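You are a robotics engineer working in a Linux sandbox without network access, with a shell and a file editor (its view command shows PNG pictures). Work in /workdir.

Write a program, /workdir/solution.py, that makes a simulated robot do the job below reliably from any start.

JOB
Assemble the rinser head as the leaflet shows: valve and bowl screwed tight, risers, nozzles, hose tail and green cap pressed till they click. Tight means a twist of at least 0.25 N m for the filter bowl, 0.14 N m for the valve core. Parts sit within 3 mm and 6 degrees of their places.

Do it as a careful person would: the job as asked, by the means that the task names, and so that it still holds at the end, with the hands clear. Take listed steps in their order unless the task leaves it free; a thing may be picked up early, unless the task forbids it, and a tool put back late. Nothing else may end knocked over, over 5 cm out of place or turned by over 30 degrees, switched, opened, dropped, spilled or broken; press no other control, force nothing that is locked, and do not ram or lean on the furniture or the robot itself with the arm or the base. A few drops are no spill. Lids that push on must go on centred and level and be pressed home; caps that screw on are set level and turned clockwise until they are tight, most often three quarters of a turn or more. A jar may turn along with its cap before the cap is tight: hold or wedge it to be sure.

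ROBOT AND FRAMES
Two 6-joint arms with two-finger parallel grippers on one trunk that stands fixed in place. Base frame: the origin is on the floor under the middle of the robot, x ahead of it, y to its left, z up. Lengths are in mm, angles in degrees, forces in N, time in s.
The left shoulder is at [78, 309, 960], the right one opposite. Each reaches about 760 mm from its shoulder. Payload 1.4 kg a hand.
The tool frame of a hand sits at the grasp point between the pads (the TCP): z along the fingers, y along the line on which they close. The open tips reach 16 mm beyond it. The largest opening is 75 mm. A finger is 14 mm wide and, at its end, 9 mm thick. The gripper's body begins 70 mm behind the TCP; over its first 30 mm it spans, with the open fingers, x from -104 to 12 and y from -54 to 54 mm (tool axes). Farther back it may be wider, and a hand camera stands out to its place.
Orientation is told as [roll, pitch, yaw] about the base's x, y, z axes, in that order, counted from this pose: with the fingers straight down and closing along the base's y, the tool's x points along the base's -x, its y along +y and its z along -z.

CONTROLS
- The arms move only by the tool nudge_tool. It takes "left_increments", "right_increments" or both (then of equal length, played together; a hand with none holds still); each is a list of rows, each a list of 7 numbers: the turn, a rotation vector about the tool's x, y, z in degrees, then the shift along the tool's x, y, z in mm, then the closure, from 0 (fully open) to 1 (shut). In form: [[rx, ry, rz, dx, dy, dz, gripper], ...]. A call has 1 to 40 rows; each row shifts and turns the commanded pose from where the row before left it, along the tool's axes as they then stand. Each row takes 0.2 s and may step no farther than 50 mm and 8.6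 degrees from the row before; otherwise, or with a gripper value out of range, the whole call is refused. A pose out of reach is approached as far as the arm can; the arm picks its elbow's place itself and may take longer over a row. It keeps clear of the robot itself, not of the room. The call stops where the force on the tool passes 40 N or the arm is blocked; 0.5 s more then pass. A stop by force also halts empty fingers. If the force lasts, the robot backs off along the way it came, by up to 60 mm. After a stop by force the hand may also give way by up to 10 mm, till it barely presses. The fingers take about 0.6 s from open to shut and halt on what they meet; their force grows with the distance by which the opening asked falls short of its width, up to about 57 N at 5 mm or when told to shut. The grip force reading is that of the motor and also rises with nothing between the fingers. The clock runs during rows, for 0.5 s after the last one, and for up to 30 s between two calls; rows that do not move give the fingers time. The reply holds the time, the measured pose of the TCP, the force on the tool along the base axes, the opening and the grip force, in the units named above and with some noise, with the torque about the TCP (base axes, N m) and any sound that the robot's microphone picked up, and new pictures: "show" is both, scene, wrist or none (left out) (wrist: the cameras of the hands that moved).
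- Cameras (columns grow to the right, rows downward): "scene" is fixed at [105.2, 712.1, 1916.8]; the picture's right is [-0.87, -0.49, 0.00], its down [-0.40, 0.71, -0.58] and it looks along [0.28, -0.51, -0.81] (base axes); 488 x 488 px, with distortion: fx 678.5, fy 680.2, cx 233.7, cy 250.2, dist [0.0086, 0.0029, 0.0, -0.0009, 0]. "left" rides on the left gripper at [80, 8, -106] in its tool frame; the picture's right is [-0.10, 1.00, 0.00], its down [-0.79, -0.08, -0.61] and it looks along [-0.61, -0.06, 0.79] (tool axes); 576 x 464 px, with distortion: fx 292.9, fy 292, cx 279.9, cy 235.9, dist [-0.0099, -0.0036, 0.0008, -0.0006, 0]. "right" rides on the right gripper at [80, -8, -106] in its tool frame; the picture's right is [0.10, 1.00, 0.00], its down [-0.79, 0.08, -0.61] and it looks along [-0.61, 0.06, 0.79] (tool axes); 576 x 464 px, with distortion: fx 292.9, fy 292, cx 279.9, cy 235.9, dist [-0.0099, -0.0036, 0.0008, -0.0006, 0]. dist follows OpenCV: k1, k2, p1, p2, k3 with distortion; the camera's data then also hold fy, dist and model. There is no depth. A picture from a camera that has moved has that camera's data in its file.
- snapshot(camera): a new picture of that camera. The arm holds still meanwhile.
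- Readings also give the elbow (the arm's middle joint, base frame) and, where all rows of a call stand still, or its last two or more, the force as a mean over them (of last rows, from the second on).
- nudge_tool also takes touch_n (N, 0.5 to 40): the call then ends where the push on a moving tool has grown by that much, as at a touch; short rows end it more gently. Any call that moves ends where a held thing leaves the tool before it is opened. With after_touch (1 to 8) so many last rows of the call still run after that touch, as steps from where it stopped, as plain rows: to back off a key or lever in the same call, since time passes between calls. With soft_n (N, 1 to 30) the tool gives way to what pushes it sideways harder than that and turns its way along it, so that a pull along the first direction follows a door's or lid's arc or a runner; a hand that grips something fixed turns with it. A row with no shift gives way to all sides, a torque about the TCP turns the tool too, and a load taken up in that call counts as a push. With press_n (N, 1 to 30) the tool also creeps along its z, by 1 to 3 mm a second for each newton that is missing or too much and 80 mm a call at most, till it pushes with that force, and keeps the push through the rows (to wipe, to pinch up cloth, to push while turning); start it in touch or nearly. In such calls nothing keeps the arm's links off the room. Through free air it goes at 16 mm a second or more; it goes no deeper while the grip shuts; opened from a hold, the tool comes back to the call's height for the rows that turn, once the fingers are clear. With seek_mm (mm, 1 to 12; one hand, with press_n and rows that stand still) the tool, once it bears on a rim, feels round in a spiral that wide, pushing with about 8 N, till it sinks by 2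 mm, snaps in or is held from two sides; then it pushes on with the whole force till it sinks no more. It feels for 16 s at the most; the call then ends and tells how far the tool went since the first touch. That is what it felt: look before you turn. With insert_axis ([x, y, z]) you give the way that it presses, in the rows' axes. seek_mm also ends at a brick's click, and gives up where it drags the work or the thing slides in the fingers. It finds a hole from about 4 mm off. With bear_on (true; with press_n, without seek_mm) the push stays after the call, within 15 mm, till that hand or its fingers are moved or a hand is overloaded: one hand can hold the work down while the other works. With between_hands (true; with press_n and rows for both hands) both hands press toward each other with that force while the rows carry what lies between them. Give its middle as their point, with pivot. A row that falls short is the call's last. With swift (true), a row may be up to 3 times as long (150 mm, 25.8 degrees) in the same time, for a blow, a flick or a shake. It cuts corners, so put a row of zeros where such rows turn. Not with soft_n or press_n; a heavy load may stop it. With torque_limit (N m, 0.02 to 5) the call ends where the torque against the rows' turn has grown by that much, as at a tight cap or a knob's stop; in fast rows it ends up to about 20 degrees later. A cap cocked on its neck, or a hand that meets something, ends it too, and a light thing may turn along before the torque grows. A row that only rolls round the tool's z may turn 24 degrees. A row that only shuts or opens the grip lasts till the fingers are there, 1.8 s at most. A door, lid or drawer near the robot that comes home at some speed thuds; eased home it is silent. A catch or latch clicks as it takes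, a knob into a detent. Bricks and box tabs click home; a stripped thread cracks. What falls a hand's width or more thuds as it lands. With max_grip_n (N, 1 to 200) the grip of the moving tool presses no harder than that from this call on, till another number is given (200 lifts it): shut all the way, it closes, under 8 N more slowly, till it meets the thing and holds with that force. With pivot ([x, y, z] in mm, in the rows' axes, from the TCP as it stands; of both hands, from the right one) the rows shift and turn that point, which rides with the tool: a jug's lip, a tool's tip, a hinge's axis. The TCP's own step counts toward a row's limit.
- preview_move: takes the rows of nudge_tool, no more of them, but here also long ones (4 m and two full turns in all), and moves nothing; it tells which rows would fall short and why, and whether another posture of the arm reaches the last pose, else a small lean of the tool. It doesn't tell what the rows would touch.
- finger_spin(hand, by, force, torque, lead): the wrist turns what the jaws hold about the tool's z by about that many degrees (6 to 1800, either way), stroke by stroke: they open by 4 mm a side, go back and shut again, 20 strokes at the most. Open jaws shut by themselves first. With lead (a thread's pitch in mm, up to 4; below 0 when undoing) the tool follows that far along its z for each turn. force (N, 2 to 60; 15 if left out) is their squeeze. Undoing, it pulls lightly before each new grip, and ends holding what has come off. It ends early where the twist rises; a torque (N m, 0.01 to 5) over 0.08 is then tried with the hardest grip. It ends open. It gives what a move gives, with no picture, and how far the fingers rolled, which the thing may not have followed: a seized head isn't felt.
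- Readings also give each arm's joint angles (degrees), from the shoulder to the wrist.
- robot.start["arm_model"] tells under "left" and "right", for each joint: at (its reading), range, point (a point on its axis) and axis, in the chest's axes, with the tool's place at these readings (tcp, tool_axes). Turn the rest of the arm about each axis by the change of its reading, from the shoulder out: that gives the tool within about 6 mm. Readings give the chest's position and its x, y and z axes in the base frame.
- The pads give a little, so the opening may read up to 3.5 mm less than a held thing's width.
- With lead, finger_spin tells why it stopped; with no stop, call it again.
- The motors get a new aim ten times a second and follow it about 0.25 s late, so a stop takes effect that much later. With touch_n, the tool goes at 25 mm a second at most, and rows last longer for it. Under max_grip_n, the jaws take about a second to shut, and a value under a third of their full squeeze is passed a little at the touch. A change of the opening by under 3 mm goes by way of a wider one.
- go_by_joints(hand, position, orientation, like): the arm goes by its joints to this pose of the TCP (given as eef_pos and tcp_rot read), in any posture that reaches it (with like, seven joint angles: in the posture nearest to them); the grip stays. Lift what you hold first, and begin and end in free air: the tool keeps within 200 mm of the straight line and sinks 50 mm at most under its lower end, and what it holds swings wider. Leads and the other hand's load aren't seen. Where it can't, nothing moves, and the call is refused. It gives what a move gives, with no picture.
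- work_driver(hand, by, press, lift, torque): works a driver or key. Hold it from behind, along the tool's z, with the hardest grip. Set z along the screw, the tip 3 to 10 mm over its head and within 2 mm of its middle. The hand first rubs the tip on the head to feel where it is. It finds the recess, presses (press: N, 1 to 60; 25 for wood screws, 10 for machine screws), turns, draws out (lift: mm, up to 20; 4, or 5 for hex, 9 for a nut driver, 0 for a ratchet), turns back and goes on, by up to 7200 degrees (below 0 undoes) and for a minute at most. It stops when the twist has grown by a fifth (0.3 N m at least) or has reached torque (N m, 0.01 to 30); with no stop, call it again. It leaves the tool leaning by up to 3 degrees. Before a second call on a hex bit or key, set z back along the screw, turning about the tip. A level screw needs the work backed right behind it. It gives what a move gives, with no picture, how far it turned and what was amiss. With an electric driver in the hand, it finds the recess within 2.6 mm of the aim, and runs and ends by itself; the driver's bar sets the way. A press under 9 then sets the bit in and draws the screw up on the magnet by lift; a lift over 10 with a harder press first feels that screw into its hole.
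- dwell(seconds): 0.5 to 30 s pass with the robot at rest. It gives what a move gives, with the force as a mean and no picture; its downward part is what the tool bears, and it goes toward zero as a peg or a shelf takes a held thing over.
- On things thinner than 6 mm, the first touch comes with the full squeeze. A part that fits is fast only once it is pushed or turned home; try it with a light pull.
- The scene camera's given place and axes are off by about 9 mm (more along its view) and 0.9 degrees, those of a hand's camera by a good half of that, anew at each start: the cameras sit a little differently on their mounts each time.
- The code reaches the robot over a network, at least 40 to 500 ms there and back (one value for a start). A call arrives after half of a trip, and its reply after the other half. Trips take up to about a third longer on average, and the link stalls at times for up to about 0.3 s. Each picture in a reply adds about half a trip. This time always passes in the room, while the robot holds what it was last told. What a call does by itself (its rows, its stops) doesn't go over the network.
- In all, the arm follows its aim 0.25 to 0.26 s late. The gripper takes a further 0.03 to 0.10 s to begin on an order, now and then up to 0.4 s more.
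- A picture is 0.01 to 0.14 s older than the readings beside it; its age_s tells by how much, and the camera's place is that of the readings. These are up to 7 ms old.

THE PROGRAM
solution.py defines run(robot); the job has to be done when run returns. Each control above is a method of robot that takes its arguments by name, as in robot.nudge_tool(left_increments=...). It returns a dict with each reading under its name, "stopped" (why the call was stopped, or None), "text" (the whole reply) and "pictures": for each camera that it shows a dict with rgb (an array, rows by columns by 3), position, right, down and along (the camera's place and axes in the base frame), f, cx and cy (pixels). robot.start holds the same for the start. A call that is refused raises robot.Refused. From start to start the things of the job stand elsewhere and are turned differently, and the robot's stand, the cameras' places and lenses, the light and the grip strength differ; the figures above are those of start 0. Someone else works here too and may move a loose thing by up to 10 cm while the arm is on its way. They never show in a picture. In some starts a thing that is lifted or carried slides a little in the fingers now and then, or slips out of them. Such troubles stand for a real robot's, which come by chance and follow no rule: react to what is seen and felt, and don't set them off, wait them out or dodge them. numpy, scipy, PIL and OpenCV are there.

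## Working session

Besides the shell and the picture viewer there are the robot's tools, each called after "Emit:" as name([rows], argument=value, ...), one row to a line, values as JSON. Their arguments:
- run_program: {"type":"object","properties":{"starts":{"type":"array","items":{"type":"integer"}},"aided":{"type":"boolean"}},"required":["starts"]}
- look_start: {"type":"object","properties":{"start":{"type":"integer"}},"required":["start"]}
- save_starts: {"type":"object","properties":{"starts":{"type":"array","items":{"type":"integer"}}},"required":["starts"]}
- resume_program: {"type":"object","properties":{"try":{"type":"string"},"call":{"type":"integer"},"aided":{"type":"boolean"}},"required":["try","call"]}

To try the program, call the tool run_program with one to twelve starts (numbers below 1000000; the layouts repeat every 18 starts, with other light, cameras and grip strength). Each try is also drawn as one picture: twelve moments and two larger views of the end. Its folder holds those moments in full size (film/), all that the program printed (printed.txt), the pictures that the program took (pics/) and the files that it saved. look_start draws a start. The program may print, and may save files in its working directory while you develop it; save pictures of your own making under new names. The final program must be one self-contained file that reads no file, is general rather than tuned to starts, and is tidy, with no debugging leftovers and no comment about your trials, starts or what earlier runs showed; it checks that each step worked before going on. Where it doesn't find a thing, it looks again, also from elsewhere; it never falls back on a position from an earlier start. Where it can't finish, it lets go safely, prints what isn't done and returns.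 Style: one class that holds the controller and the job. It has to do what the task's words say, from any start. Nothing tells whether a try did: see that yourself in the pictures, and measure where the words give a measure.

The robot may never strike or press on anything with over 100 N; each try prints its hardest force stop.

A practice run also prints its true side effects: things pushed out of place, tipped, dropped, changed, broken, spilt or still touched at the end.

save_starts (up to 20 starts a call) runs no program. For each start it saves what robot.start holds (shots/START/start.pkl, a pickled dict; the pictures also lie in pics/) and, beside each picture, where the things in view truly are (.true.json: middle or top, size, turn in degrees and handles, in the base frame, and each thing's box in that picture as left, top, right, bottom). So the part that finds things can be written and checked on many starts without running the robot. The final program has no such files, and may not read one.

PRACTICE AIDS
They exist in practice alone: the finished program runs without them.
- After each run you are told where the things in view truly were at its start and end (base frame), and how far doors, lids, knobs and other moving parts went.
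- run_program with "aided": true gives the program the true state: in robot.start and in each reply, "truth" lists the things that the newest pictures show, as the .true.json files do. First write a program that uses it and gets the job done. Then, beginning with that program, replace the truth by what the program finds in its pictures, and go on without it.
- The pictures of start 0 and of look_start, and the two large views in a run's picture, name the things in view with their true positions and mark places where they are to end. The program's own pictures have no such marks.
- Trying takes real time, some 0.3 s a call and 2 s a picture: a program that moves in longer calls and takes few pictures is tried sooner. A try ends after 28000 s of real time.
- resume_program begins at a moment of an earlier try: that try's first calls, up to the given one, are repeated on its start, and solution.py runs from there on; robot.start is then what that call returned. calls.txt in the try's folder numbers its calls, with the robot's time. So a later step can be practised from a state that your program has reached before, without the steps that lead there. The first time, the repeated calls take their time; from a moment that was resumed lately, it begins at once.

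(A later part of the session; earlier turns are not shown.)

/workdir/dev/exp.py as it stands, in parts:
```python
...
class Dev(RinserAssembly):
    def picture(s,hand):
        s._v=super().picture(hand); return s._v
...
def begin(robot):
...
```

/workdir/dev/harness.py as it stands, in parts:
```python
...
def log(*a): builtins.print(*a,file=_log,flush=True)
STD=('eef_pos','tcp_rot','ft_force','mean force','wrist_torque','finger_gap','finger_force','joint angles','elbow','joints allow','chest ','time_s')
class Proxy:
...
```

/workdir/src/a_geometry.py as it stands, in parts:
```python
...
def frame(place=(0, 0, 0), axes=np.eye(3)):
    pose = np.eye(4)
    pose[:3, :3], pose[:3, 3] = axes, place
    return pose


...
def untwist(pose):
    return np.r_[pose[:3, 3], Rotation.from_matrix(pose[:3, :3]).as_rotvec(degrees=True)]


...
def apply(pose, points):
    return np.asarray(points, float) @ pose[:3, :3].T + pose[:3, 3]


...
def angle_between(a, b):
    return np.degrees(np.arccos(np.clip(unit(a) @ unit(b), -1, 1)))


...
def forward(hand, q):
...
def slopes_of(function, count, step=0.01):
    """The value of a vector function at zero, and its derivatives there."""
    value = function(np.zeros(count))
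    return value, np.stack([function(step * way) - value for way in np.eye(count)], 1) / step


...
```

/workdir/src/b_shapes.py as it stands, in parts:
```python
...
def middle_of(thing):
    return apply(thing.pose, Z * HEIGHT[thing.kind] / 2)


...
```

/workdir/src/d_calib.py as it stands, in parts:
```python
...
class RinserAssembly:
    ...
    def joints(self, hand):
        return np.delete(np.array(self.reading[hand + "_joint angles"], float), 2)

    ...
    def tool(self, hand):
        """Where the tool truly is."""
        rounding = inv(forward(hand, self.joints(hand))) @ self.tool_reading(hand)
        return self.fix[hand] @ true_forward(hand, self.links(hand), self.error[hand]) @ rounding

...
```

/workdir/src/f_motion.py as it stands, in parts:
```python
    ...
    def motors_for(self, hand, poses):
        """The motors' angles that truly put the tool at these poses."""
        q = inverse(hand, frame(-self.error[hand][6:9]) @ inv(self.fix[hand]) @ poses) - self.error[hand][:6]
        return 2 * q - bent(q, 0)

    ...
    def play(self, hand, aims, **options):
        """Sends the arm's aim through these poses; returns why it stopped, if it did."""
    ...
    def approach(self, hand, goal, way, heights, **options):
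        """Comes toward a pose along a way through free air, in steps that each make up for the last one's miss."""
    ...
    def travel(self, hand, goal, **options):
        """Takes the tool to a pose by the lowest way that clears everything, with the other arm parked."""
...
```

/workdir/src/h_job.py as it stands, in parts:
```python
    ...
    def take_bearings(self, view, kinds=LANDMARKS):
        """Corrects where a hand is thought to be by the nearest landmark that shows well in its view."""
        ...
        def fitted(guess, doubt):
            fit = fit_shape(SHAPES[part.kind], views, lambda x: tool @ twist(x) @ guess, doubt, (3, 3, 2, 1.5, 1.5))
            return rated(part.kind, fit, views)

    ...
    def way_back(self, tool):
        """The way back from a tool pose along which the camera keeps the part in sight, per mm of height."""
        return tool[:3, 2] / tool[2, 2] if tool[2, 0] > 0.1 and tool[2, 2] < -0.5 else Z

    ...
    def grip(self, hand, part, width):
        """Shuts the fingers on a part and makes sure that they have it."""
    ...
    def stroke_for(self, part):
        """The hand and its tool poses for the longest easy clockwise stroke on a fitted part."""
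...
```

```bash
cd /workdir; for s in 4 8; do echo == $s; grep -v "bearings True" runs/013_start$s/log.txt | grep -v CHECKP | sed -n '/STROKE/,$p' | cut -c1-200 | sed 's/err \[[^]]*\] tilt [^ ]* //' | awk '!/## a /|| NR%2==0'; done
```

```text
== 4
STROKE right 246 lean 0.0 [ 0.  0. 49.]
  ## stroke 0 total 240 bowl yaw -65.0 [ 67.3 -35.7   6.4] twist [6 8 5 3 0] off [-0.6  0.6 -0.9] 46.0
  ## stroke 1 total 480 bowl yaw 56.0 [ 67.3 -34.7   5.4] twist [8 4 4 7 5] off [-0.2  0.3  0.5] 46.1
  ## stroke 2 total 720 bowl yaw 176.0 [ 67.3 -34.7   4.4] twist [2 7 8 6 4] off [-0.9 -0.7 -0.3] 45.7
  ## stroke 3 total 960 bowl yaw -64.0 [ 67.3 -34.7   3.4] twist [ 8  7  7  3  9 10  4  6  5  7  9  2  5  6  7  6  6  6  0  0] off [ 0.3  1.1 -0.6] 45.9
  ## stroke 4 total 1092 bowl yaw 168.0 [ 67.3 -34.7   3.4] twist [-1  1  3  5  7  9  5  9  2 17 41] off [ 0.1 -0.6  0.2] 45.8
  ## a 6 bowl yaw 166.0 [ 67.3 -34.7   3.4] turned 2.2 twist 0.49 -92.0 
  ## FITTED bowl yaw 164.0 [ 67.3 -34.7   3.4] rise -0.4 clicks 0
cpu 70 rss 289
== 8
STROKE right 240 lean 0.0 [ 0.  0. 49.]
  ## stroke 0 total 234 bowl yaw -26.0 [ 67.2 -35.5   6.4] twist [6 3 9 0 3] off [ 0.4  0.8 -1.7] 45.6
  ## stroke 1 total 468 bowl yaw 99.0 [ 68.2 -35.6   6.4] twist [2 5 5 6 5] off [-0.   2.  -2.5] 45.6
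  ## stroke 2 total 702 bowl yaw -135.0 [ 68.2 -35.6   5.4] twist [ 5 11  8  8  7] off [ 0.6  3.4 -0.9] 45.9
  ## stroke 3 total 936 bowl yaw -9.0 [ 68.2 -35.6   4.4] twist [ 5  6  6  5  5  7  4  7  5  5  6  3  7 -3  6  4  4  5  6  2] off [ 0.7  2.  -0.5] 45.7
  ## stroke 4 total 1092 bowl yaw -161.0 [ 67.2 -35.5   3.4] twist [ 1  2  7  8  3  9 10  4  8  6  6 19 46] off [0.5 0.9 0.7] 45.8
  ## a 6 bowl yaw -163.0 [ 67.2 -35.5   3.4] turned 2.0 twist 0.54 -173.0 
  ## a 12 bowl yaw -165.0 [ 67.2 -35.5   3.4] turned 7.5 twist 0.57 -173.0 
  ## a 18 bowl yaw -169.0 [ 67.2 -35.5   3.4] turned 11.4 twist 1.02 -173.0 
  ## a 24 bowl yaw -173.0 [ 68.1 -36.1   3.4] turned 16.7 twist 1.15 -175.0 
  ## a 30 bowl yaw -179.0 [ 68.  -35.    3.4] turned 23.1 twist 1.02 -180.0 
  ## a 36 bowl yaw 173.0 [ 68.5 -34.8   3.4] turned 31.4 twist 0.72 172.0 
  ## a 42 bowl yaw 166.0 [ 67.6 -35.7   3.4] turned 38.4 twist 0.73 166.0 
  ## a 48 bowl yaw 161.0 [ 68.  -34.8   3.4] turned 43.8 twist 0.81 160.0 
  ## a 54 bowl yaw 155.0 [ 68.1 -34.7   3.4] turned 50.3 twist 0.73 154.0 
  ## a 60 bowl yaw 149.0 [ 68.9 -34.8   3.4] turned 56.4 twist 0.79 148.0 
  ## a 66 bowl yaw 143.0 [ 67.7 -34.7   3.4] turned 62.6 twist 0.69 142.0 
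  ## FITTED bowl yaw 140.0 [ 68.  -34.3   3.4] rise None clicks 0
cpu 76 rss 286
```

```bash
cd /workdir; for s in 13; do echo == $s; grep -v "bearings True" runs/013_start$s/log.txt | sed -n '/CHECKPOINT step 1/,$p' | cut -c1-170 | head -90; done
```

```text
== 13
CHECKPOINT step 1 call 84
MOVE bar left final -30 > -30 cost 15 t 214.3
  ## track bar err [-1.2 -1.  -0.6] tilt 0.0/0 yaw -90.0  [-0.4 -0.6  0.5] same
  ## held bar err [-1.5 -0.7 -0. ] tilt 1.3/1 yaw -90.0  d [ 1.4 -0.2 -1.2  0. ] q 0.72 s 1.54
  ## held bar err [-2.  -2.5  1.1] tilt 1.4/1 yaw -11.0 [-4.3 48.1 61.4] d [2.  0.1 2.9 0.1] q 0.85 s 1.52
  ## held bar err [-0.3  1.3 -0.8] tilt 2.1/2 yaw -11.0 [-2.3 43.4 55.4] d [-0.  0.  0. -0.] q 0.90 s 1.55
[96] 249.5 slide<slide l2  F=[2.8, -2.8, -1.7] g=25.7/51.1 heard: pop, pop
[99] 253.7 slide<slide l2  F=[-3.4, 3.8, -1.5] g=25.7/51.1 heard: snap
  foot [-4.2  2.3  9.8] -> [-3.6  2.3  9.5] F [1.5, -0.6, 5.5]
[106] 264.4 slide<slide l2  F=[4.2, -3.2, 2.9] g=25.7/51.0 heard: snap
  foot [ 4.1 -0.9 12.5] -> [ 2.8 -1.8 11. ] F [0.3, 1.0, 3.6]
[108] 268.8 slide<slide l4  F=[-1.0, 1.1, -0.7] g=25.7/50.9 heard: pop
[114] 278.1 slide<slide l9  F=[-1.5, 0.4, 0.0] g=25.7/50.7 heard: pop
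  foot [-2.4  1.1 12.9] -> [1.1 2.3 1. ] F [-1.5, 0.4, 0.0]
  foot [1.1 2.3 1. ] -> [ 3.8  1.6 -0. ] F [0.9, -1.9, 4.1]
[116] 281.6 push<push l4  F=[-3.1, 2.5, 6.7] g=25.7/51.3 heard: snap
  ## push 8 bar err [-1.6 -0.2 -1. ] tilt 0.0/1 yaw -10.0 [ 1.2 46.1 36.4] [-0.1  0.5 -2.3] F [-3.1, 2.5, 6.7] clicks 1
[117] 283.6 push<push l4  F=[0.0, -1.9, 12.9] g=25.7/51.3 heard: snap
  ## push 13 bar err [-1.6 -0.2  0. ] tilt 0.0/1 yaw -11.0 [ 1.2 46.1 35.4] [-1.6  0.6 -4.6] F [0.0, -1.9, 12.9] clicks 2
[118] 285.4 push<push l3  F=[0.6, -0.2, 2.6] g=25.7/51.1 heard: pop
  ## push 0 bar err [-1.6 -0.2  0. ] tilt 0.0/1 yaw -11.0 [ 1.2 46.1 35.4] [ 0.6  0.9 -0.7] F [0.6, -0.2, 2.6] clicks 1
  ## FITTED bar err [-1.6 -0.2  0. ] tilt 0.0/0 yaw -11.0 [ 1.2 46.1 35.4] rise -0.2 clicks 1
CHECKPOINT step 2 call 121
MOVE nozzle left final -30 > -30 cost 15 t 291.5
  ## track nozzle err [-0.4 -0.8 -1. ] tilt 0.0/0 yaw 90.0  [ 1.  -0.1 -0.5] same
  ## held nozzle err [-0.8 -0.5 -0.2] tilt 1.3/1 yaw 90.0  d [ 0.3 -0.2 -0.1 -0.7] q 0.73 s 1.46
  ## held nozzle err [ 0.3 -3.4  1.7] tilt 0.3/1 yaw 70.0 [-26.8  48.8  81.9] d [-0.1 -0.1  0.2  0.3] q 0.51 s 1.27
  seat [ 0.9  0.3 -0.2]
  ## held nozzle err [ 0.3 -2.7 -0.7] tilt 0.1/1 yaw 70.0 [-26.4  46.8  70.9] d [-0.1 -0.1  0.3  0. ] q 0.53 s 1.33
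  seat [ 0.8  0.3 -0. ]
  foot [0.4 0.3 8.6] -> [ 1.7 -1.2  5.2] F [0.7, 0.1, 1.3]
[136] 324.1 push<push l4  F=[0.1, -0.2, 5.8] g=16.4/51.0 heard: pop
  ## push 8 nozzle err [-1.6 -1.4 11.1] tilt 0.3/1 yaw 70.0 [-24.5  47.2  58.9] [0.9 1.5 2.2] F [0.1, -0.2, 5.8] clicks 0
  ## push 13 nozzle err [-0.6 -2.4 15.1] tilt 0.3/1 yaw 69.0 [-25.6  48.   54.9] [-1.7  2.4 -2.6] F [1.5, -2.8, 10.8] clicks 0
  ## push 18 nozzle err [-0.6 -2.4 15.1] tilt 0.3/1 yaw 69.0 [-25.6  48.   54.9] [-3.   2.6 -5.1] F [0.8, -1.9, 15.1] clicks 0
  ## push 0 nozzle err [-0.6 -0.4 15.1] tilt 0.3/1 yaw 69.0 [-25.2  46.   54.9] [-0.6 -1.8  0.9] F [3.3, -2.2, 2.4] clicks 0
  foot [-0.6 -1.8  0.9] -> [ 1.1 -2.5  1. ] F [1.7, -0.4, 1.8]
  ## push 8 nozzle err [-0.2 -0.5 -1.5] tilt 0.0/1 yaw 69.0 [-25.2  46.   54.9] [-1.1 -1.9 -1. ] F [0.6, -0.3, 7.2] clicks 0
  ## push 13 nozzle err [-0.2 -0.5 -1.5] tilt 0.0/1 yaw 69.0 [-25.2  46.   54.9] [-1.   1.2 -3.6] F [-1.0, 0.1, 11.4] clicks 0
  ## push 18 nozzle err [-0.2 -0.5 -1.5] tilt 0.0/1 yaw 69.0 [-25.2  46.   54.9] [-3.3  0.8 -5.4] F [-0.1, 0.4, 15.6] clicks 0
[144] 339.6 push<push l4  F=[-0.6, 0.0, 3.1] g=16.5/50.8 stops so far: 1 stopped in row 4 (left hand): the arm was blocked (hand on something outside); the commanded pose
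  ## push 24 nozzle err [-2.2  1.5 -1.5] tilt 0.0/1 yaw 69.0 [-22.9  44.4  54.9] [ 2.  -2.7 -0.2] F [-0.6, 0.0, 3.1] clicks 0
[145] 341.6 push<push l4  F=[-1.4, 0.4, 1.3] g=16.5/51.8 stops so far: 1
  ## push 0 nozzle err [-1.2  0.5 -1.5] tilt 0.0/1 yaw 69.0 [-24.1  45.2  54.9] [ 0.9 -2.  -0.4] F [-1.4, 0.4, 1.3] clicks 0
[146] 343.3 set_gap<release l2  F=[0.3, -1.2, 1.1] g=38.4/0.1 stops so far: 1
[147] 345.4 draw_back<release l6  F=[0.4, 1.4, -0.8] g=38.4/0.1 stops so far: 1
  ## FITTED nozzle err [-1.2 -0.5 -1.5] tilt 0.0/1 yaw 69.0 [-24.3  46.2  54.9] rise 1.7 clicks 0
[148] 347.2 mark<experiment r1  F=[0.0, 0.0, 0.4] g=35.5/0.1 stops so far: 1
CHECKPOINT step 3 call 148
MOVE nozzle left to [478.  -4. 740.] -15 > -15 cost 17 t 347.2
[149] 352.2 travel<pick l16  F=[1.6, -0.2, -0.5] g=48.4/0.1 stops so far: 1
  ## track nozzle err [-0.1 -0.8 -1.2] tilt 0.0/0 yaw -72.0  [ 0.8 -0.1 -0.2] same
[150] 355.5 slide<slide l5  F=[1.2, 0.5, 0.3] g=38.2/0.1 stops so far: 1
[151] 357.2 slide<slide l4  F=[0.2, -0.1, 0.4] g=38.2/0.1 stops so far: 1
[152] 358.8 slide<slide l3  F=[1.3, 0.6, 0.0] g=38.2/0.1 stops so far: 1
[153] 360.3 slide<slide l3  F=[-1.9, -0.5, 1.0] g=38.2/0.1 stops so far: 1
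[154] 361.8 set_gap<grip l2  F=[-2.2, 0.6, 0.0] g=16.1/50.3 stops so far: 1
[155] 363.5 pick<advance l4  F=[-0.4, -0.2, -1.0] g=16.1/51.0 stops so far: 1
  ## held nozzle err [ 0.1 -1.3 -1. ] tilt 0.2/0 yaw -72.0  d [-0.5 -0.2 -0.1 -0.5] q 0.69 s 1.55
[156] 368.7 travel<put l16  F=[-0.7, 1.1, 0.3] g=16.1/51.5 stops so far: 1
  ## held nozzle err [-0.3 -2.7 -0.1] tilt 2.4/3 yaw -82.0 [-34.8 158.3   0.9] d [ 0.2 -0.  -0.2  0.3] q 0.74 s 1.60
[157] 371.2 slide<slide l4  F=[0.5, 0.4, 0.3] g=16.1/50.8 stops so far: 1
SETBACK the left hand met something | put approach
[158] 373.0 travel<put l4  F=[-0.1, 0.6, -0.9] g=16.1/51.1 stops so far: 1
  ## held nozzle err [-1.1 -2.8 -0.6] tilt 3.2/3 yaw -82.0 [-37.  158.9  -6.1] d [-0.  -0.   0.   0.1] q 0.74 s 1.60
[159] 375.9 slide<slide l4  F=[1.1, -1.5, -0.2] g=16.1/51.5 stops so far: 1
[160] 378.1 slide<slide l6  F=[0.4, -1.2, 4.2] g=16.1/50.8 stops so far: 1
[161] 379.2 push<push l1  F=[2.7, -1.8, 0.9] g=16.1/50.7 stops so far: 1
[162] 380.7 set_gap<release l2  F=[1.7, -0.6, 0.5] g=38.5/0.1 stops so far: 1
[163] 382.9 draw_back<release l6  F=[-0.5, 0.8, -1.5] g=38.5/0.0 stops so far: 1
MOVE nozzle right final -15 > -15 cost 10 t 382.9
[164] 388.4 travel<travel l20  F=[2.3, 1.0, 0.0] g=38.5/0.0 stops so far: 1
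[165] 393.3 travel<pick r19  F=[1.2, 0.6, 0.5] g=47.4/0.0 stops so far: 1
  ## track nozzle err [-1.1 -0.  -0.3] tilt 0.0/0 yaw -81.0 [-34.5 156.3 -24.1] [-2.9  1.   0.2] same
[166] 396.5 slide<slide r5  F=[0.0, -1.1, 0.8] g=37.7/0.0 stops so far: 1
[167] 398.2 slide<slide r4  F=[-0.9, -0.3, 0.9] g=37.7/0.1 stops so far: 1
[168] 399.6 slide<slide r2  F=[0.2, 0.3, -0.1] g=37.7/0.1 stops so far: 1
[169] 400.9 slide<slide r2  F=[-0.3, -0.8, 0.2] g=37.7/0.1 stops so far: 1
[170] 402.4 set_gap<grip r2  F=[1.0, -0.5, 1.4] g=16.5/51.0 stops so far: 1
[171] 404.1 pick<advance r4  F=[-0.8, -0.7, -1.0] g=16.5/51.5 stops so far: 1
  ## held nozzle err [-1.3  1.7 -0.3] tilt 0.6/0 yaw -81.0 [-34.3 155.3   8.9] d [ 0.3  0.2  0.2 -0.7] q 0.76 s 1.62
[172] 408.1 travel<line_up r10  F=[2.3, 1.1, 0.1] g=16.5/51.1 stops so far: 1
  ## held nozzle err [ 0.   0.3 -0.1] tilt 0.3/1 yaw -91.0 [27.1 44.  78.9] d [-0.  -0.   0.1  0.1] q 0.73 s 1.64
  seat [ 0.3 -0.3  0.2]
[173] 411.1 slide<slide r3  F=[4.9, 2.1, 0.1] g=16.5/51.5 stops so far: 1
  ## held nozzle err [-0.4 -0.   0.4] tilt 0.4/1 yaw -92.0 [26.7 45.9 70.9] d [-0.  0.  0.  0.] q 0.77 s 1.68
  seat [-0.2 -0.4  0.2]
[174] 413.2 slide<slide r2  F=[1.9, 0.0, 0.6] g=16.5/50.6 stops so far: 1
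[175] 414.6 slide<slide r2  F=[0.1, -0.4, 1.9] g=16.5/51.2 stops so far: 1
[176] 415.9 slide<slide r2  F=[2.6, 0.3, -0.1] g=16.5/51.4 stops so far: 1
```

```bash
cd /workdir; sed -i "s/'chest ','time_s')/'chest ','time_s','stops so far')/" dev/harness.py; grep -v "bearings True" runs/013_start16/log.txt | sed -n '/CHECKPOINT step 1/,$p' | grep -v "stops so far: [0-9]*$" | sed 's/err \[[^]]*\] //; s/ g=[0-9./]* / /' | cut -c1-150 | head -75; ls runs | tr '\n' ' '; grep -n -i "snap\|pop" runs/00[89]*/log.txt runs/01[01]*/log.txt | cut -c1-170 | head -30
```

```text
CHECKPOINT step 1 call 140
MOVE bar left to [566. -12. 749.] -40 > -40 cost 28 t 325.3
  ## track bar tilt 0.0/0 yaw -94.0  [-0.5  0.3  1. ] same
  ## held bar tilt 0.4/0 yaw -94.0  d [-0.5 -0.2  0.   0. ] q 0.77 s 1.60
  ## held bar tilt 1.8/2 yaw 0.0  d [ 0.2  0.3 -0.  -0.3] q 0.77 s 1.43
MOVE bar right final -30 > -30 cost 14 t 360.9
  bearings False [0. 0. 0.]
  ## track bar tilt 0.0/0 yaw 0.0  [-2.1  2.2  1.2] same
  ## held bar tilt 1.4/1 yaw 0.0  d [ 0.8 -0.  -0.2  0.3] q 0.94 s 1.79
  ## held bar tilt 1.9/1 yaw 86.0 [ 3.8 45.4 66.4] d [-0.3  0.2  0.5 -0.1] q 0.85 s 1.52
  ## held bar tilt 1.0/0 yaw 86.0 [ 3.8 45.4 50.4] d [ 0.1 -0.1 -0.2  0.1] q 0.89 s 1.61
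  foot [ 1.   0.5 15.6] -> [-0.2  4.7 10.6] F [-1.5, 0.0, 3.2]
  foot [-0.8  3.2 18.4] -> [-0.   5.1 10.5] F [2.3, -0.2, 6.4]
  foot [ 0.1  3.6 18.1] -> [ 0.9  5.1 10.5] F [-2.9, 1.2, 3.9]
  foot [ 0.   4.5 19.5] -> [ 0.2  4.8 10.5] F [-1.6, -0.5, 3.2]
  foot [ 1.2  4.  16.1] -> [-0.4  5.6 10.9] F [0.8, -1.1, 0.3]
  foot [ 0.6  1.1 15.7] -> [-0.3  4.  10.3] F [1.9, -0.7, 5.3]
  foot [ 1.4  3.3 15.3] -> [ 0.5  5.3 10.9] F [2.1, -0.9, 0.6]
  foot [ 0.1  4.1 16.7] -> [ 0.1  5.  10.5] F [0.7, -0.9, 5.3]
  foot [ 0.  -0.5 15. ] -> [-0.6  2.7 10.3] F [0.6, -1.0, 3.1]
  foot [-0.5  2.6 16.2] -> [-0.   4.2 10.4] F [-1.7, -0.9, 2.5]
SETBACK the bar does not find its way in | fit enter
  ## held bar tilt 1.7/2 yaw 0.0  d [ 1.1 -0.1  2.7  0.2] q 0.93 s 1.80
  bearings False [0. 0. 0.]
MOVE bar right final -30 > -30 cost 14 t 519.6
  ## track bar tilt 0.0/0 yaw 0.0  [ 1.9 -1.3  0.1] same
  ## held bar tilt 1.2/1 yaw 0.0  d [0.4 0.  0.1 0. ] q 0.91 s 1.67
  ## held bar tilt 1.2/0 yaw 86.0 [ 4.6 48.4 67.4] d [-0.1  0.3  0.1  0.1] q 0.90 s 1.62
  ## held bar tilt 0.7/1 yaw 86.0 [ 4.8 45.4 51.4] d [-0.  -0.1  0.  -0. ] q 0.85 s 1.58
[256] 551.5 slide<slide r9  F=[-1.8, -0.1, -1.4] heard: pop
  foot [ 0.1  1.6 12.9] -> [-0.5  0.5 -0.1] F [-1.8, -0.1, -1.4]
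  foot [-0.5  0.5 -0.1] -> [-0.4  0.6 -1.8] F [0.2, -1.0, 2.5]
  ## push 8 bar tilt 0.0/1 yaw 86.0 [ 0.9 45.2 35.4] [ 2.   0.6 -1.7] F [-0.3, 0.4, 6.1] clicks 1
[259] 556.2 push<push r4  F=[0.6, 0.0, 10.1] heard: snap
  ## push 13 bar tilt 0.0/1 yaw 86.0 [ 0.9 45.2 35.4] [ 3.6  0.  -3.1] F [0.6, 0.0, 10.1] clicks 2
  ## push 0 bar tilt 0.0/1 yaw 86.0 [ 0.9 45.2 35.4] [ 1.9  0.7 -1.4] F [0.3, 1.0, -0.9] clicks 2
  ## FITTED bar tilt 0.0/0 yaw 86.0 [ 0.9 45.2 35.4] rise -1.4 clicks 2
CHECKPOINT step 2 call 263
MOVE nozzle right final -0 > 0 cost 8 t 563.0
  ## track nozzle tilt 0.0/0 yaw 134.0  [-0.3 -0.2 -0.1] same
  ## held nozzle tilt 0.5/0 yaw 133.0  d [-0.3  0.1 -0.1 -0.3] q 0.81 s 1.72
  ## held nozzle tilt 0.5/1 yaw 154.0 [-19.5  49.8  80.9] d [ 0.1  0.  -0.   0.2] q 0.78 s 1.55
  seat [ 0.6 -0.4  0. ]
  ## held nozzle tilt 0.4/0 yaw 154.0 [-19.3  46.8  65.9] d [-0.  -0.  -0.  -0.1] q 0.75 s 1.53
  seat [ 0.7 -0.4 -0.2]
  foot [ 1.7  0.2 11.4] -> [-1.2  1.   5.5] F [1.0, -0.2, 4.6]
  ## push 8 nozzle tilt 0.4/1 yaw 154.0 [-24.2  45.4  58.9] [-0.8  0.6  4.9] F [0.8, -0.4, 4.9] clicks 2
  ## push 13 nozzle tilt 0.4/1 yaw 154.0 [-24.2  45.4  55.9] [ 0.5 -0.5  0.6] F [0.5, -0.3, 10.8] clicks 2
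  ## push 18 nozzle tilt 0.4/1 yaw 154.0 [-24.2  45.4  55.9] [ 0.4 -0.5 -0.1] F [2.6, -0.2, 17.4] clicks 2
  ## push 0 nozzle tilt 0.4/1 yaw 154.0 [-24.2  45.4  55.9] [1.6 1.1 2.3] F [0.4, 1.0, 0.6] clicks 2
  foot [1.6 1.1 2.3] -> [-0.2  1.   1.9] F [-0.2, -0.2, 4.1]
  ## push 8 nozzle tilt 0.0/1 yaw 154.0 [-24.2  45.4  55.9] [-0.5  0.5  2. ] F [0.1, -0.2, 5.8] clicks 2
  ## push 13 nozzle tilt 0.0/1 yaw 154.0 [-24.2  45.4  55.9] [-0.5 -0.7  0.3] F [-2.9, -0.8, 10.5] clicks 2
  ## push 18 nozzle tilt 0.0/1 yaw 154.0 [-24.2  45.4  55.9] [-0.8 -0.7 -0.3] F [1.1, 0.3, 16.5] clicks 2
  ## push 24 nozzle tilt 0.0/0 yaw 154.0 [-24.2  45.4  55.9] [-0.6 -2.1 -2.6] F [-0.2, -0.7, 22.8] clicks 2
  ## push 30 nozzle tilt 0.0/0 yaw 154.0 [-24.2  45.4  55.9] [-0.5 -3.8 -7.1] F [0.8, -0.2, 28.0] clicks 2
  ## push 0 nozzle tilt 0.0/0 yaw 154.0 [-24.2  45.4  55.9] [0.9 0.9 2.3] F [-0.7, -0.1, 0.6] clicks 2
  ## FITTED nozzle tilt 0.0/0 yaw 154.0 [-24.2  45.4  55.9] rise 2.1 clicks 2
CHECKPOINT step 3 call 292
MOVE nozzle right final -23 > -23 cost 12 t 618.2
  ## track nozzle tilt 0.0/0 yaw 92.0  [ 1.   0.1 -0.8] same
  ## held nozzle tilt 1.1/1 yaw 92.0  d [-0.4  0.2  0.1 -0.4] q 0.82 s 1.61
  ## held nozzle tilt 0.3/0 yaw 107.0 [29.6 49.2 85.9] d [ 0.  -0.1  0.1 -0.4] q 0.78 s 1.46
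  seat [ 0.6 -0.7  0.2]
  ## held nozzle tilt 0.3/1 yaw 107.0 [30.9 45.3 66.9] d [ 0.1 -0.  -0.1  0. ] q 0.80 s 1.46
  seat [ 0.7 -1.   0.6]
  foot [ 0.3  0.4 12.1] -> [-1.1  1.6  5.8] F [0.1, -0.8, 4.0]
  ## push 8 nozzle tilt 0.1/1 yaw 107.0 [24.9 45.8 58.9] [0.6 0.8 4.7] F [1.0, 1.3, 4.6] clicks 2
[307] 652.4 push<push r4  F=[0.6, -0.3, 12.0] heard: pop
  ## push 13 nozzle tilt 0.1/1 yaw 107.0 [24.9 45.8 56.9] [ 1.4 -0.   2.1] F [0.6, -0.3, 12.0] clicks 1
  ## push 18 nozzle tilt 0.1/1 yaw 107.0 [25.9 45.9 56.9] [ 1.8 -1.2  0.7] F [0.8, -1.3, 15.8] clicks 1
  ## push 0 nozzle tilt 0.1/1 yaw 107.0 [25.9 45.9 56.9] [1.9 1.1 3.3] F [2.4, -0.3, 2.3] clicks 1
  foot [1.9 1.1 3.3] -> [0.6 1.7 3.4] F [0.3, -0.8, 3.5]
  ## push 8 nozzle tilt 0.0/0 yaw 108.0 [25.9 45.9 56.9] [1.2 0.9 2.5] F [-0.9, -0.1, 6.0] clicks 1
  ## push 13 nozzle tilt 0.0/0 yaw 108.0 [25.9 45.9 56.9] [ 1.4 -0.2  1.8] F [-0.5, -0.5, 11.5] clicks 1
002_start0 003_start0 003_start10 003_start2 004_start10 005_start11 005_start3 005_start6 006_start0 006_start1 006_start2 006_start3 006_start4 006_start5 006_start6 006_start7 006_start8 007_start10 007_start11 007_start12 007_start13 007_start14 007_start15 007_start16 007_start17 007_start9 008_start0 008_start4 009_start0 009_start4 010_start0 010_start4 011_start13 011_start16 011_start3 011_start4 011_start6 011_start8 012_start0 012_start13 012_start16 012_start3 012_start4 012_start8 013_start0 013_start13 013_start16 013_start3 013_start4 013_start8 runs/009_start0/log.txt:21:[28] 81.3 click<experiment r5 {'press_n': 20, 'seek_mm': 4, 'insert_axis': [0.04446938327007845, -0.005652269126383933, 0.9989947576465557], 's
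runs/009_start0/log.txt:52:[43] 113.0 click<experiment r5 {'press_n': 20, 'seek_mm': 4, 'insert_axis': [0.6428731426645705, 0.025230060274311503, 0.7655570302068506], 'sh
runs/009_start0/log.txt:103:[70] 190.6 click<experiment r5 {'press_n': 28, 'seek_mm': 4, 'insert_axis': [0.006119755760347944, -0.03886815447986068, 0.9992256077366928], 
runs/009_start0/log.txt:106:[71] 193.2 click<experiment r10 {'press_n': 30, 'insert_axis': [0.027921638723568884, -0.03314225168313823, 0.999060545334647], 'show': 'wrist
runs/009_start0/log.txt:134:[85] 223.9 click<experiment r5 {'press_n': 20, 'seek_mm': 4, 'insert_axis': [0.027030863851129683, -0.028515210686568114, 0.9992278094403513],
runs/009_start0/log.txt:137:[86] 226.5 click<experiment r10 {'press_n': 30, 'insert_axis': [0.05930637357596162, -0.050503887796335654, 0.9969614392596752], 'show': 'wris
runs/009_start0/log.txt:165:[100] 253.2 click<experiment r5 {'press_n': 20, 'seek_mm': 4, 'insert_axis': [0.02198969047297777, -0.0007736143114665874, 0.9997578982102617]
runs/009_start4/log.txt:21:[28] 90.9 click<experiment r5 {'press_n': 20, 'seek_mm': 4, 'insert_axis': [0.1696705057004903, 0.019001798258532546, 0.985317639727557], 'show
runs/009_start4/log.txt:72:[55] 163.3 click<experiment r5 {'press_n': 20, 'seek_mm': 4, 'insert_axis': [0.04985962761737064, 0.010917528285663426, 0.9986965630810936], 's
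runs/009_start4/log.txt:123:[82] 249.1 click<experiment r5 {'press_n': 28, 'seek_mm': 4, 'insert_axis': [0.14873009798708628, -0.0017982371712418302, 0.9888761926024043],
runs/009_start4/log.txt:154:[97] 299.8 click<experiment r5 {'press_n': 20, 'seek_mm': 4, 'insert_axis': [0.0035521574249640646, -0.04877319883889835, 0.998803562895452], 
runs/009_start4/log.txt:236:[139] 421.7 click<experiment r5 {'press_n': 20, 'seek_mm': 4, 'insert_axis': [-0.004051644694195224, 0.039421284268865306, 0.9992144647281008]
runs/011_start3/log.txt:296:[180] 382.1 slide<seat_it r14  p=[411.7, -268.6, 789.6] F=[0.6, -0.2, 1.1] T=[-0.08, 0.02, -0.03] g=18.2/51.9  heard: snap
runs/011_start6/log.txt:215:[137] 287.5 push<seat_it r3  p=[534.2, -250.0, 815.7] F=[2.0, -0.8, 12.9] T=[-0.13, -0.2, 0.01] g=32.3/56.1  heard: snap
```

```bash
cd /workdir; sed -n '95,215p' runs/009_start0/log.txt | sed "s/'insert_axis': \[[^]]*\]//; s/ p=\[[^]]*\]//; s/ T=\[[^]]*\]//" | grep -i "heard\|click<\|##\|nozzle" | cut -c1-330 | head -40; echo; grep -c . runs/010_start*/log.txt;  grep -h -i "heard" runs/010_start*/log.txt runs/011_start*/log.txt | sed "s/'insert_axis': \[[^]]*\]//; s/ p=\[[^]]*\]//; s/ T=\[[^]]*\]//" | cut -c1-200 | head
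```

```text
  ## lifted bar mine [400.2  35.9 813.5] tilt 1.7 true [402.0, 33.0, 811.0] 2 yaw 90.0 foot on deck [ 243.8 -162.8   33.4] M ([489.0, -247.0, 760.0], 141.0)
  ## hover bar mine [ 461.3 -289.1  852.7] tilt 0.8 true [462.0, -287.0, 853.0] 1 yaw -39.0 foot on deck [-4.2 48.1 75.4] M ([489.0, -247.0, 760.0], 141.0)
[70] 190.6 click<experiment r5 {'press_n': 28, 'seek_mm': 4, , 'show': 'wrist'} F=[0.2, 0.5, -0.4] g=25.2/57.0 stopped in row 5 (right hand): it sank and bears again, or is held from two sides; the commanded pose is now the measured one the right tool went since the first touch: [-0.4, 3.5, -12.0] heard: pop, pop stopped in row 
  ## sought bar mine [ 458.8 -281.8  811.4] tilt 0.4 true [460.0, -283.0, 813.0] 0 yaw -39.0 foot on deck [-0.1 46.2 35.4] M ([489.0, -247.0, 760.0], 141.0)
[71] 193.2 click<experiment r10 {'press_n': 30, , 'show': 'wrist'} F=[-0.7, -1.5, 22.7] g=25.2/57.0  heard: snap, snap
  ## pressed bar mine [ 458.8 -281.8  811.4] tilt 0.4 true [461.0, -283.0, 813.0] 0 yaw -39.0 foot on deck [-0.9 45.6 35.4] M ([489.0, -247.0, 760.0], 141.0)
[72] 195.8 click<experiment r10 {'press_n': 1, } F=[-1.9, 0.6, 3.6] g=25.2/57.2 
  ## released bar mine [ 460.2 -281.6  810.8] tilt 0.8 true [460.0, -283.0, 813.0] 0 yaw -39.0 foot on deck [-0.1 46.2 35.4] M ([489.0, -247.0, 760.0], 141.0)
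[75] 199.7 click<experiment r1  F=[-1.0, 0.7, -0.4] g=40.4/0.1 
MOVE nozzle right final True lean 0.0 0.0 to [ 517.77 -330.12  819.  ] grasp [ 0.  0. 24.]
  ## look nozzle mine [379.6 -79.5 753.2] tilt 0.0 true [380.0, -82.0, 753.0] 0 yaw -130.0 foot on deck [188.5 -59.6 -24.1] M ([489.0, -247.0, 760.0], 141.0)
  ## lifted nozzle mine [379.3 -78.3 795.9] tilt 0.5 true [380.0, -81.0, 796.0] 1 yaw -129.0 foot on deck [189.2 -60.4  18.9] M ([489.0, -247.0, 760.0], 141.0)
  ## hover nozzle mine [ 519.4 -336.2  866. ] tilt 0.5 true [517.0, -331.0, 869.0] 1 yaw 160.0 foot on deck [-74.6  47.7  91.9] M ([489.0, -247.0, 760.0], 141.0)
[85] 223.9 click<experiment r5 {'press_n': 20, 'seek_mm': 4, , 'show': 'wrist'} F=[0.7, -0.5, 0.2] g=16.3/57.8 stopped in row 5 (right hand): it sank and bears again, or is held from two sides; the commanded pose is now the measured one the right tool went since the first touch: [4.8, -1.0, -7.0] heard: pop stopped in row 5 (rig
  ## sought nozzle mine [ 523.2 -333.9  828.1] tilt 1.3 true [522.0, -333.0, 831.0] 2 yaw 161.0 foot on deck [-79.8  46.1  53.9] M ([489.0, -247.0, 760.0], 141.0)
[86] 226.5 click<experiment r10 {'press_n': 30, , 'show': 'wrist'} F=[0.5, -1.1, 21.0] g=16.3/57.2  heard: snap
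  ## pressed nozzle mine [ 523.2 -333.9  828.1] tilt 1.3 true [520.0, -332.0, 831.0] 3 yaw 161.0 foot on deck [-77.6  46.5  53.9] M ([489.0, -247.0, 760.0], 141.0)
[87] 229.1 click<experiment r10 {'press_n': 1, } F=[-5.3, 0.9, 6.0] g=16.3/56.6 
  ## released nozzle mine [ 521.2 -331.9  826.2] tilt 2.1 true [519.0, -330.0, 832.0] 4 yaw 161.0 foot on deck [-75.5  45.6  54.9] M ([489.0, -247.0, 760.0], 141.0)
[90] 233.0 click<experiment r1  F=[-3.2, -0.3, -0.6] g=32.2/0.2 
CHECKPOINT nozzle call 90
MOVE nozzle right final True lean 0.0 0.0 to [ 478.74 -298.86  819.  ] grasp [ 0.  0. 24.]
  ## look nozzle mine [473.3 -78.7 752.7] tilt 0.0 true [473.0, -81.0, 753.0] 0 yaw -157.0 foot on deck [ 116.9 -118.9  -24.1] M ([489.0, -247.0, 760.0], 141.0)
  ## lifted nozzle mine [474.6 -79.5 797.7] tilt 0.4 true [474.0, -82.0, 798.0] 0 yaw -157.0 foot on deck [ 115.5 -118.8   20.9] M ([489.0, -247.0, 760.0], 141.0)
  ## hover nozzle mine [ 481.4 -298.1  864.8] tilt 0.8 true [480.0, -294.0, 866.0] 1 yaw 143.0 foot on deck [-22.6  42.2  88.9] M ([489.0, -247.0, 760.0], 141.0)
[100] 253.2 click<experiment r5 {'press_n': 20, 'seek_mm': 4, , 'show': 'wrist'} F=[-1.1, 0.9, -1.4] g=16.4/56.9 stopped in row 5 (right hand): it sank and bears again, or is held from two sides; the commanded pose is now the measured one the right tool went since the first touch: [-0.2, -0.1, -8.5] heard: snap, snap stopped in 
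  ## sought nozzle mine [ 480.5 -300.5  828.1] tilt 0.3 true [480.0, -300.0, 831.0] 0 yaw 143.0 foot on deck [-26.4  46.9  53.9] M ([489.0, -247.0, 760.0], 141.0)
[101] 255.8 click<experiment r10 {'press_n': 30, , 'show': 'wrist'} F=[0.7, -2.1, 22.1] g=16.4/57.2 
  ## pressed nozzle mine [ 480.5 -300.5  828.1] tilt 0.3 true [479.0, -300.0, 831.0] 1 yaw 143.0 foot on deck [-25.6  47.5  53.9] M ([489.0, -247.0, 760.0], 141.0)
[102] 258.4 click<experiment r10 {'press_n': 1, } F=[-2.9, -0.1, 4.9] g=16.4/56.5 
  ## released nozzle mine [ 480.7 -300.3  826.7] tilt 0.9 true [480.0, -300.0, 831.0] 0 yaw 143.0 foot on deck [-26.4  46.9  53.9] M ([489.0, -247.0, 760.0], 141.0)
[105] 262.4 click<experiment r1  F=[-0.4, 0.2, -1.1] g=32.2/0.0 
CHECKPOINT nozzle call 105
  ## look tail mine [452.3 352.2 763.7] tilt 0.0 true [454.0, 352.0, 763.0] 0 yaw 88.0 foot on deck [ 404.2 -443.5  -24.6] M ([489.0, -247.0, 760.0], 141.0)
  ## lifted tail mine [457.7 352.8 807.7] tilt 0.4 true [459.0, 353.0, 808.0] 1 yaw 88.0 foot on deck [ 400.9 -447.4   20.4] M ([489.0, -247.0, 760.0], 141.0)
  ## released tail mine [406.7 -53.  763.1] tilt 0.7 true [409.0, -51.0, 763.0] 0 yaw 20.0 foot on deck [ 185.5 -102.   -24.6] M ([489.0, -247.0, 760.0], 141.0)
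  ## look tail mine [408.2 -48.2 763.5] tilt 0.7 true [409.0, -51.0, 763.0] 0 yaw 20.0 foot on deck [ 185.5 -102.   -24.6] M ([489.0, -247.0, 760.0], 141.0)
  ## lifted tail mine [407.9 -49.3 805.5] tilt 1.4 true [409.0, -52.0, 804.0] 1 yaw 19.0 foot on deck [ 184.9 -101.2   16.4] M ([489.0, -247.0, 760.0], 141.0)
  ## hover tail mine [ 582.3 -285.3  817.1] tilt 0.4 true [583.0, -283.0, 818.0] 1 yaw 90.0 foot on deck [-95.7 -31.2  30.4] M ([489.0, -247.0, 760.0], 141.0)

runs/010_start0/log.txt:3
runs/010_start4/log.txt:3
[168] 351.5 set_gap<release r2  F=[0.1, 0.2, 0.0] g=47.9/0.1  heard: thud
[169] 353.3 slide<release r6 {'show': 'wrist'} F=[-0.8, -0.2, -0.3] g=47.9/0.1  heard: thud
[180] 382.1 slide<seat_it r14  F=[0.6, -0.2, 1.1] g=18.2/51.9  heard: snap
[137] 287.5 push<seat_it r3  F=[2.0, -0.8, 12.9] g=32.3/56.1  heard: snap
```

```bash
cd /workdir; ls v | head -80; ls runs/013_start16/my | tr '\n' ' ' | cut -c1-1500
```

```text
a.png
all0.png
all1.png
b.png
c.png
held.png
prof.png
s0.png
scenes.png
0020_look_riser.jpg 0020_look_riser.pkl 0026_held_riser.jpg 0026_held_riser.pkl 0027_held_riser.jpg 0027_held_riser.pkl 0032_look_riser.jpg 0032_look_riser.pkl 0038_held_riser.jpg 0038_held_riser.pkl 0039_held_riser.jpg 0039_held_riser.pkl 0040_held_riser.jpg 0040_held_riser.pkl 0103_fitted_riser.jpg 0103_fitted_riser.pkl 0106_look_riser.jpg 0106_look_riser.pkl 0112_held_riser.jpg 0112_held_riser.pkl 0113_held_riser.jpg 0113_held_riser.pkl 0120_look_riser.jpg 0120_look_riser.pkl 0126_held_riser.jpg 0126_held_riser.pkl 0127_held_riser.jpg 0127_held_riser.pkl 0128_held_riser.jpg 0128_held_riser.pkl 0139_fitted_riser.jpg 0139_fitted_riser.pkl 0142_look_bar.jpg 0142_look_bar.pkl 0148_held_bar.jpg 0148_held_bar.pkl 0149_held_bar.jpg 0149_held_bar.pkl 0156_look_bar.jpg 0156_look_bar.pkl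 0162_held_bar.jpg 0162_held_bar.pkl 0163_held_bar.jpg 0163_held_bar.pkl 0164_held_bar.jpg 0164_held_bar.pkl 0236_held_bar.jpg 0236_held_bar.pkl 0242_look_bar.jpg 0242_look_bar.pkl 0248_held_bar.jpg 0248_held_bar.pkl 0249_held_bar.jpg 0249_held_bar.pkl 0250_held_bar.jpg 0250_held_bar.pkl 0262_fitted_bar.jpg 0262_fitted_bar.pkl 0264_look_nozzle.jpg 0264_look_nozzle.pkl 0270_held_nozzle.jpg 0270_held_nozzle.pkl 0271_held_nozzle.jpg 0271_held_nozzle.pkl 0272_held_nozzle.jpg 0272_held_nozzle.pkl 0291_fitted_nozzle.jpg 0291_fitted_nozzle.pkl 0293_look_nozzle.jpg 0293_look_nozzle.pkl 0299_held_nozzle.jpg 0299_held_nozzle.pkl 0300_held_nozzle.jpg 0300_held_nozzle.pkl 0301_held_nozzle.jpg 0301_held_nozzle.pk
```

```bash
cd /workdir; grep CHECKPOINT runs/013_start13/log.txt runs/013_start16/log.txt | cut -c1-70 | head -12
cat > dev/exp_now.py <<'EOF'
def wload(s,hand,point,F,T=(0,0,0)):
    q=s.joints(hand); start=forward(hand,q)
    def work(c):
        pose=forward(hand,q+c); return np.array([np.dot(F,apply(pose,point))+1000*np.dot(T,np.radians(untwist(pose@inv(start))[3:]))])
    return slopes_of(work,6)[1][0]/STIFFNESS
def experiment(robot):
    s=begin(robot); part=s.fitted()[0]
    hand,grasp,tools=s.stroke_for(part); T=tools[len(tools)//2]; log(hand,grasp.pose[:3,3],angle_between(-T[:3,2],Z))
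    s.gap[hand]=grasp.width+16; s.travel(hand,frame(s.way_back(T)*55)@T,show='wrist'); s.take_bearings(s.picture(hand),['manifold'])
    s.approach(hand,T,s.way_back(T),(30,12,4,0,0)); s.grip(hand,part,grasp.width); tip=np.zeros(3); log('clicks',s.clicks)
    def ramp(label,F,Tq,ks):
        q=s.motors_for(hand,s.tool(hand))+s.bias[hand]; T0=s.tool(hand); c=s.clicks; L=wload(s,hand,tip,F,Tq)
        for k in ks:
            s.play(hand,[forward(hand,q+k*L)]*3,show='wrist'); t=tru(s,'riser',middle_of(part)); d=untwist(s.tool(hand)@inv(T0))[3:]
            log(label,k,'moved',(s.tool(hand)-T0)[:3,3].round(1),d.round(1),'F',s.reading[hand+'_ft_force'],'T',s.reading[hand+'_wrist_torque'],t and (t['centre'],t['tilt']),'clicks',s.clicks)
            if s.clicks!=c: break
        s.play(hand,[forward(hand,q)]*3)
    ramp('up',Z,(0,0,0),range(2,40,2)); ramp('down',-Z,(0,0,0),range(2,30,2))
    ramp('side',X,(0,0,0),np.arange(1,16,1.)); ramp('down',-Z,(0,0,0),range(2,30,3))
    ramp('torque',(0,0,0),X,np.arange(.05,.8,.075)); ramp('down',-Z,(0,0,0),range(2,30,3))
    ramp('spin',(0,0,0),Z,np.arange(.1,1.2,.2))
EOF
```

```text
runs/013_start13/log.txt:CHECKPOINT survey call 18
runs/013_start13/log.txt:CHECKPOINT step 0 call 59
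runs/013_start13/log.txt:CHECKPOINT step 1 call 84
runs/013_start13/log.txt:CHECKPOINT step 2 call 121
runs/013_start13/log.txt:CHECKPOINT step 3 call 148
runs/013_start13/log.txt:CHECKPOINT step 4 call 185
runs/013_start16/log.txt:CHECKPOINT survey call 18
runs/013_start16/log.txt:CHECKPOINT step 0 call 104
runs/013_start16/log.txt:CHECKPOINT step 1 call 140
runs/013_start16/log.txt:CHECKPOINT step 2 call 263
runs/013_start16/log.txt:CHECKPOINT step 3 call 292
runs/013_start16/log.txt:CHECKPOINT step 4 call 319
```

Emit:
resume_program(try="013_start13", call=59, aided=true)

```text
start 13: the program ran to its end; ended at 268 s after 63 calls; force stops 0; side effects: rn riser1 is still touched; picture: runs/014_start13/film.png
truly, at the start (base frame, mm): rinser manifold middle [474.0, -157.0, 760.0], turned -11.0 degrees; bowl seal middle [490.0, 190.0, 759.0], turned -90.0 degrees; filter cartridge middle [643.0, -63.0, 770.0], turned 131.0 degrees; spray bar middle [560.0, 232.0, 762.0], turned -90.0 degrees; filter bowl middle [643.0, 200.0, 772.0], turned -130.0 degrees; hose tail middle [480.0, 396.0, 763.0], turned -7.0 degrees; valve core middle [613.0, 78.0, 760.0], turned 152.0 degrees; valve cap middle [430.0, -12.0, 750.0], turned -77.0 degrees; riser pipe middle [599.0, 1.0, 770.0], turned -22.0 degrees; riser pipe middle [495.0, -7.0, 770.0], turned 119.0 degrees; spray nozzle middle [535.0, 109.0, 762.0], turned 90.0 degrees; spray nozzle middle [473.0, 303.0, 762.0], turned -72.0 degrees; spray nozzle middle [554.0, 367.0, 753.0], turned -127.0 degrees; spray nozzle middle [610.0, 301.0, 753.0], turned -16.0 degrees; rinser parts board middle [490.0, 190.0, 753.0], turned -90.0 degrees
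truly, at the end (base frame, mm): rinser manifold middle [515.0, -154.0, 760.0], turned -23.0 degrees; bowl seal middle [490.0, 190.0, 759.0], turned -90.0 degrees; filter cartridge middle [643.0, -63.0, 770.0], turned 131.0 degrees; spray bar middle [560.0, 232.0, 762.0], turned -90.0 degrees; filter bowl middle [643.0, 200.0, 772.0], turned -130.0 degrees; hose tail middle [480.0, 396.0, 763.0], turned -7.0 degrees; valve core middle [613.0, 78.0, 760.0], turned 152.0 degrees; valve cap middle [430.0, -12.0, 750.0], turned -77.0 degrees; riser pipe middle [599.0, 1.0, 770.0], turned -22.0 degrees; riser pipe middle [477.0, -88.0, 782.0], turned 124.0 degrees; spray nozzle middle [535.0, 109.0, 762.0], turned 90.0 degrees; spray nozzle middle [473.0, 303.0, 762.0], turned -72.0 degrees; spray nozzle middle [554.0, 367.0, 753.0], turned -127.0 degrees; spray nozzle middle [610.0, 301.0, 753.0], turned -16.0 degrees; rinser parts board middle [490.0, 190.0, 753.0], turned -90.0 degrees; leaflet middle [840.0, 173.0, 873.0], turned -76.0 degrees
```

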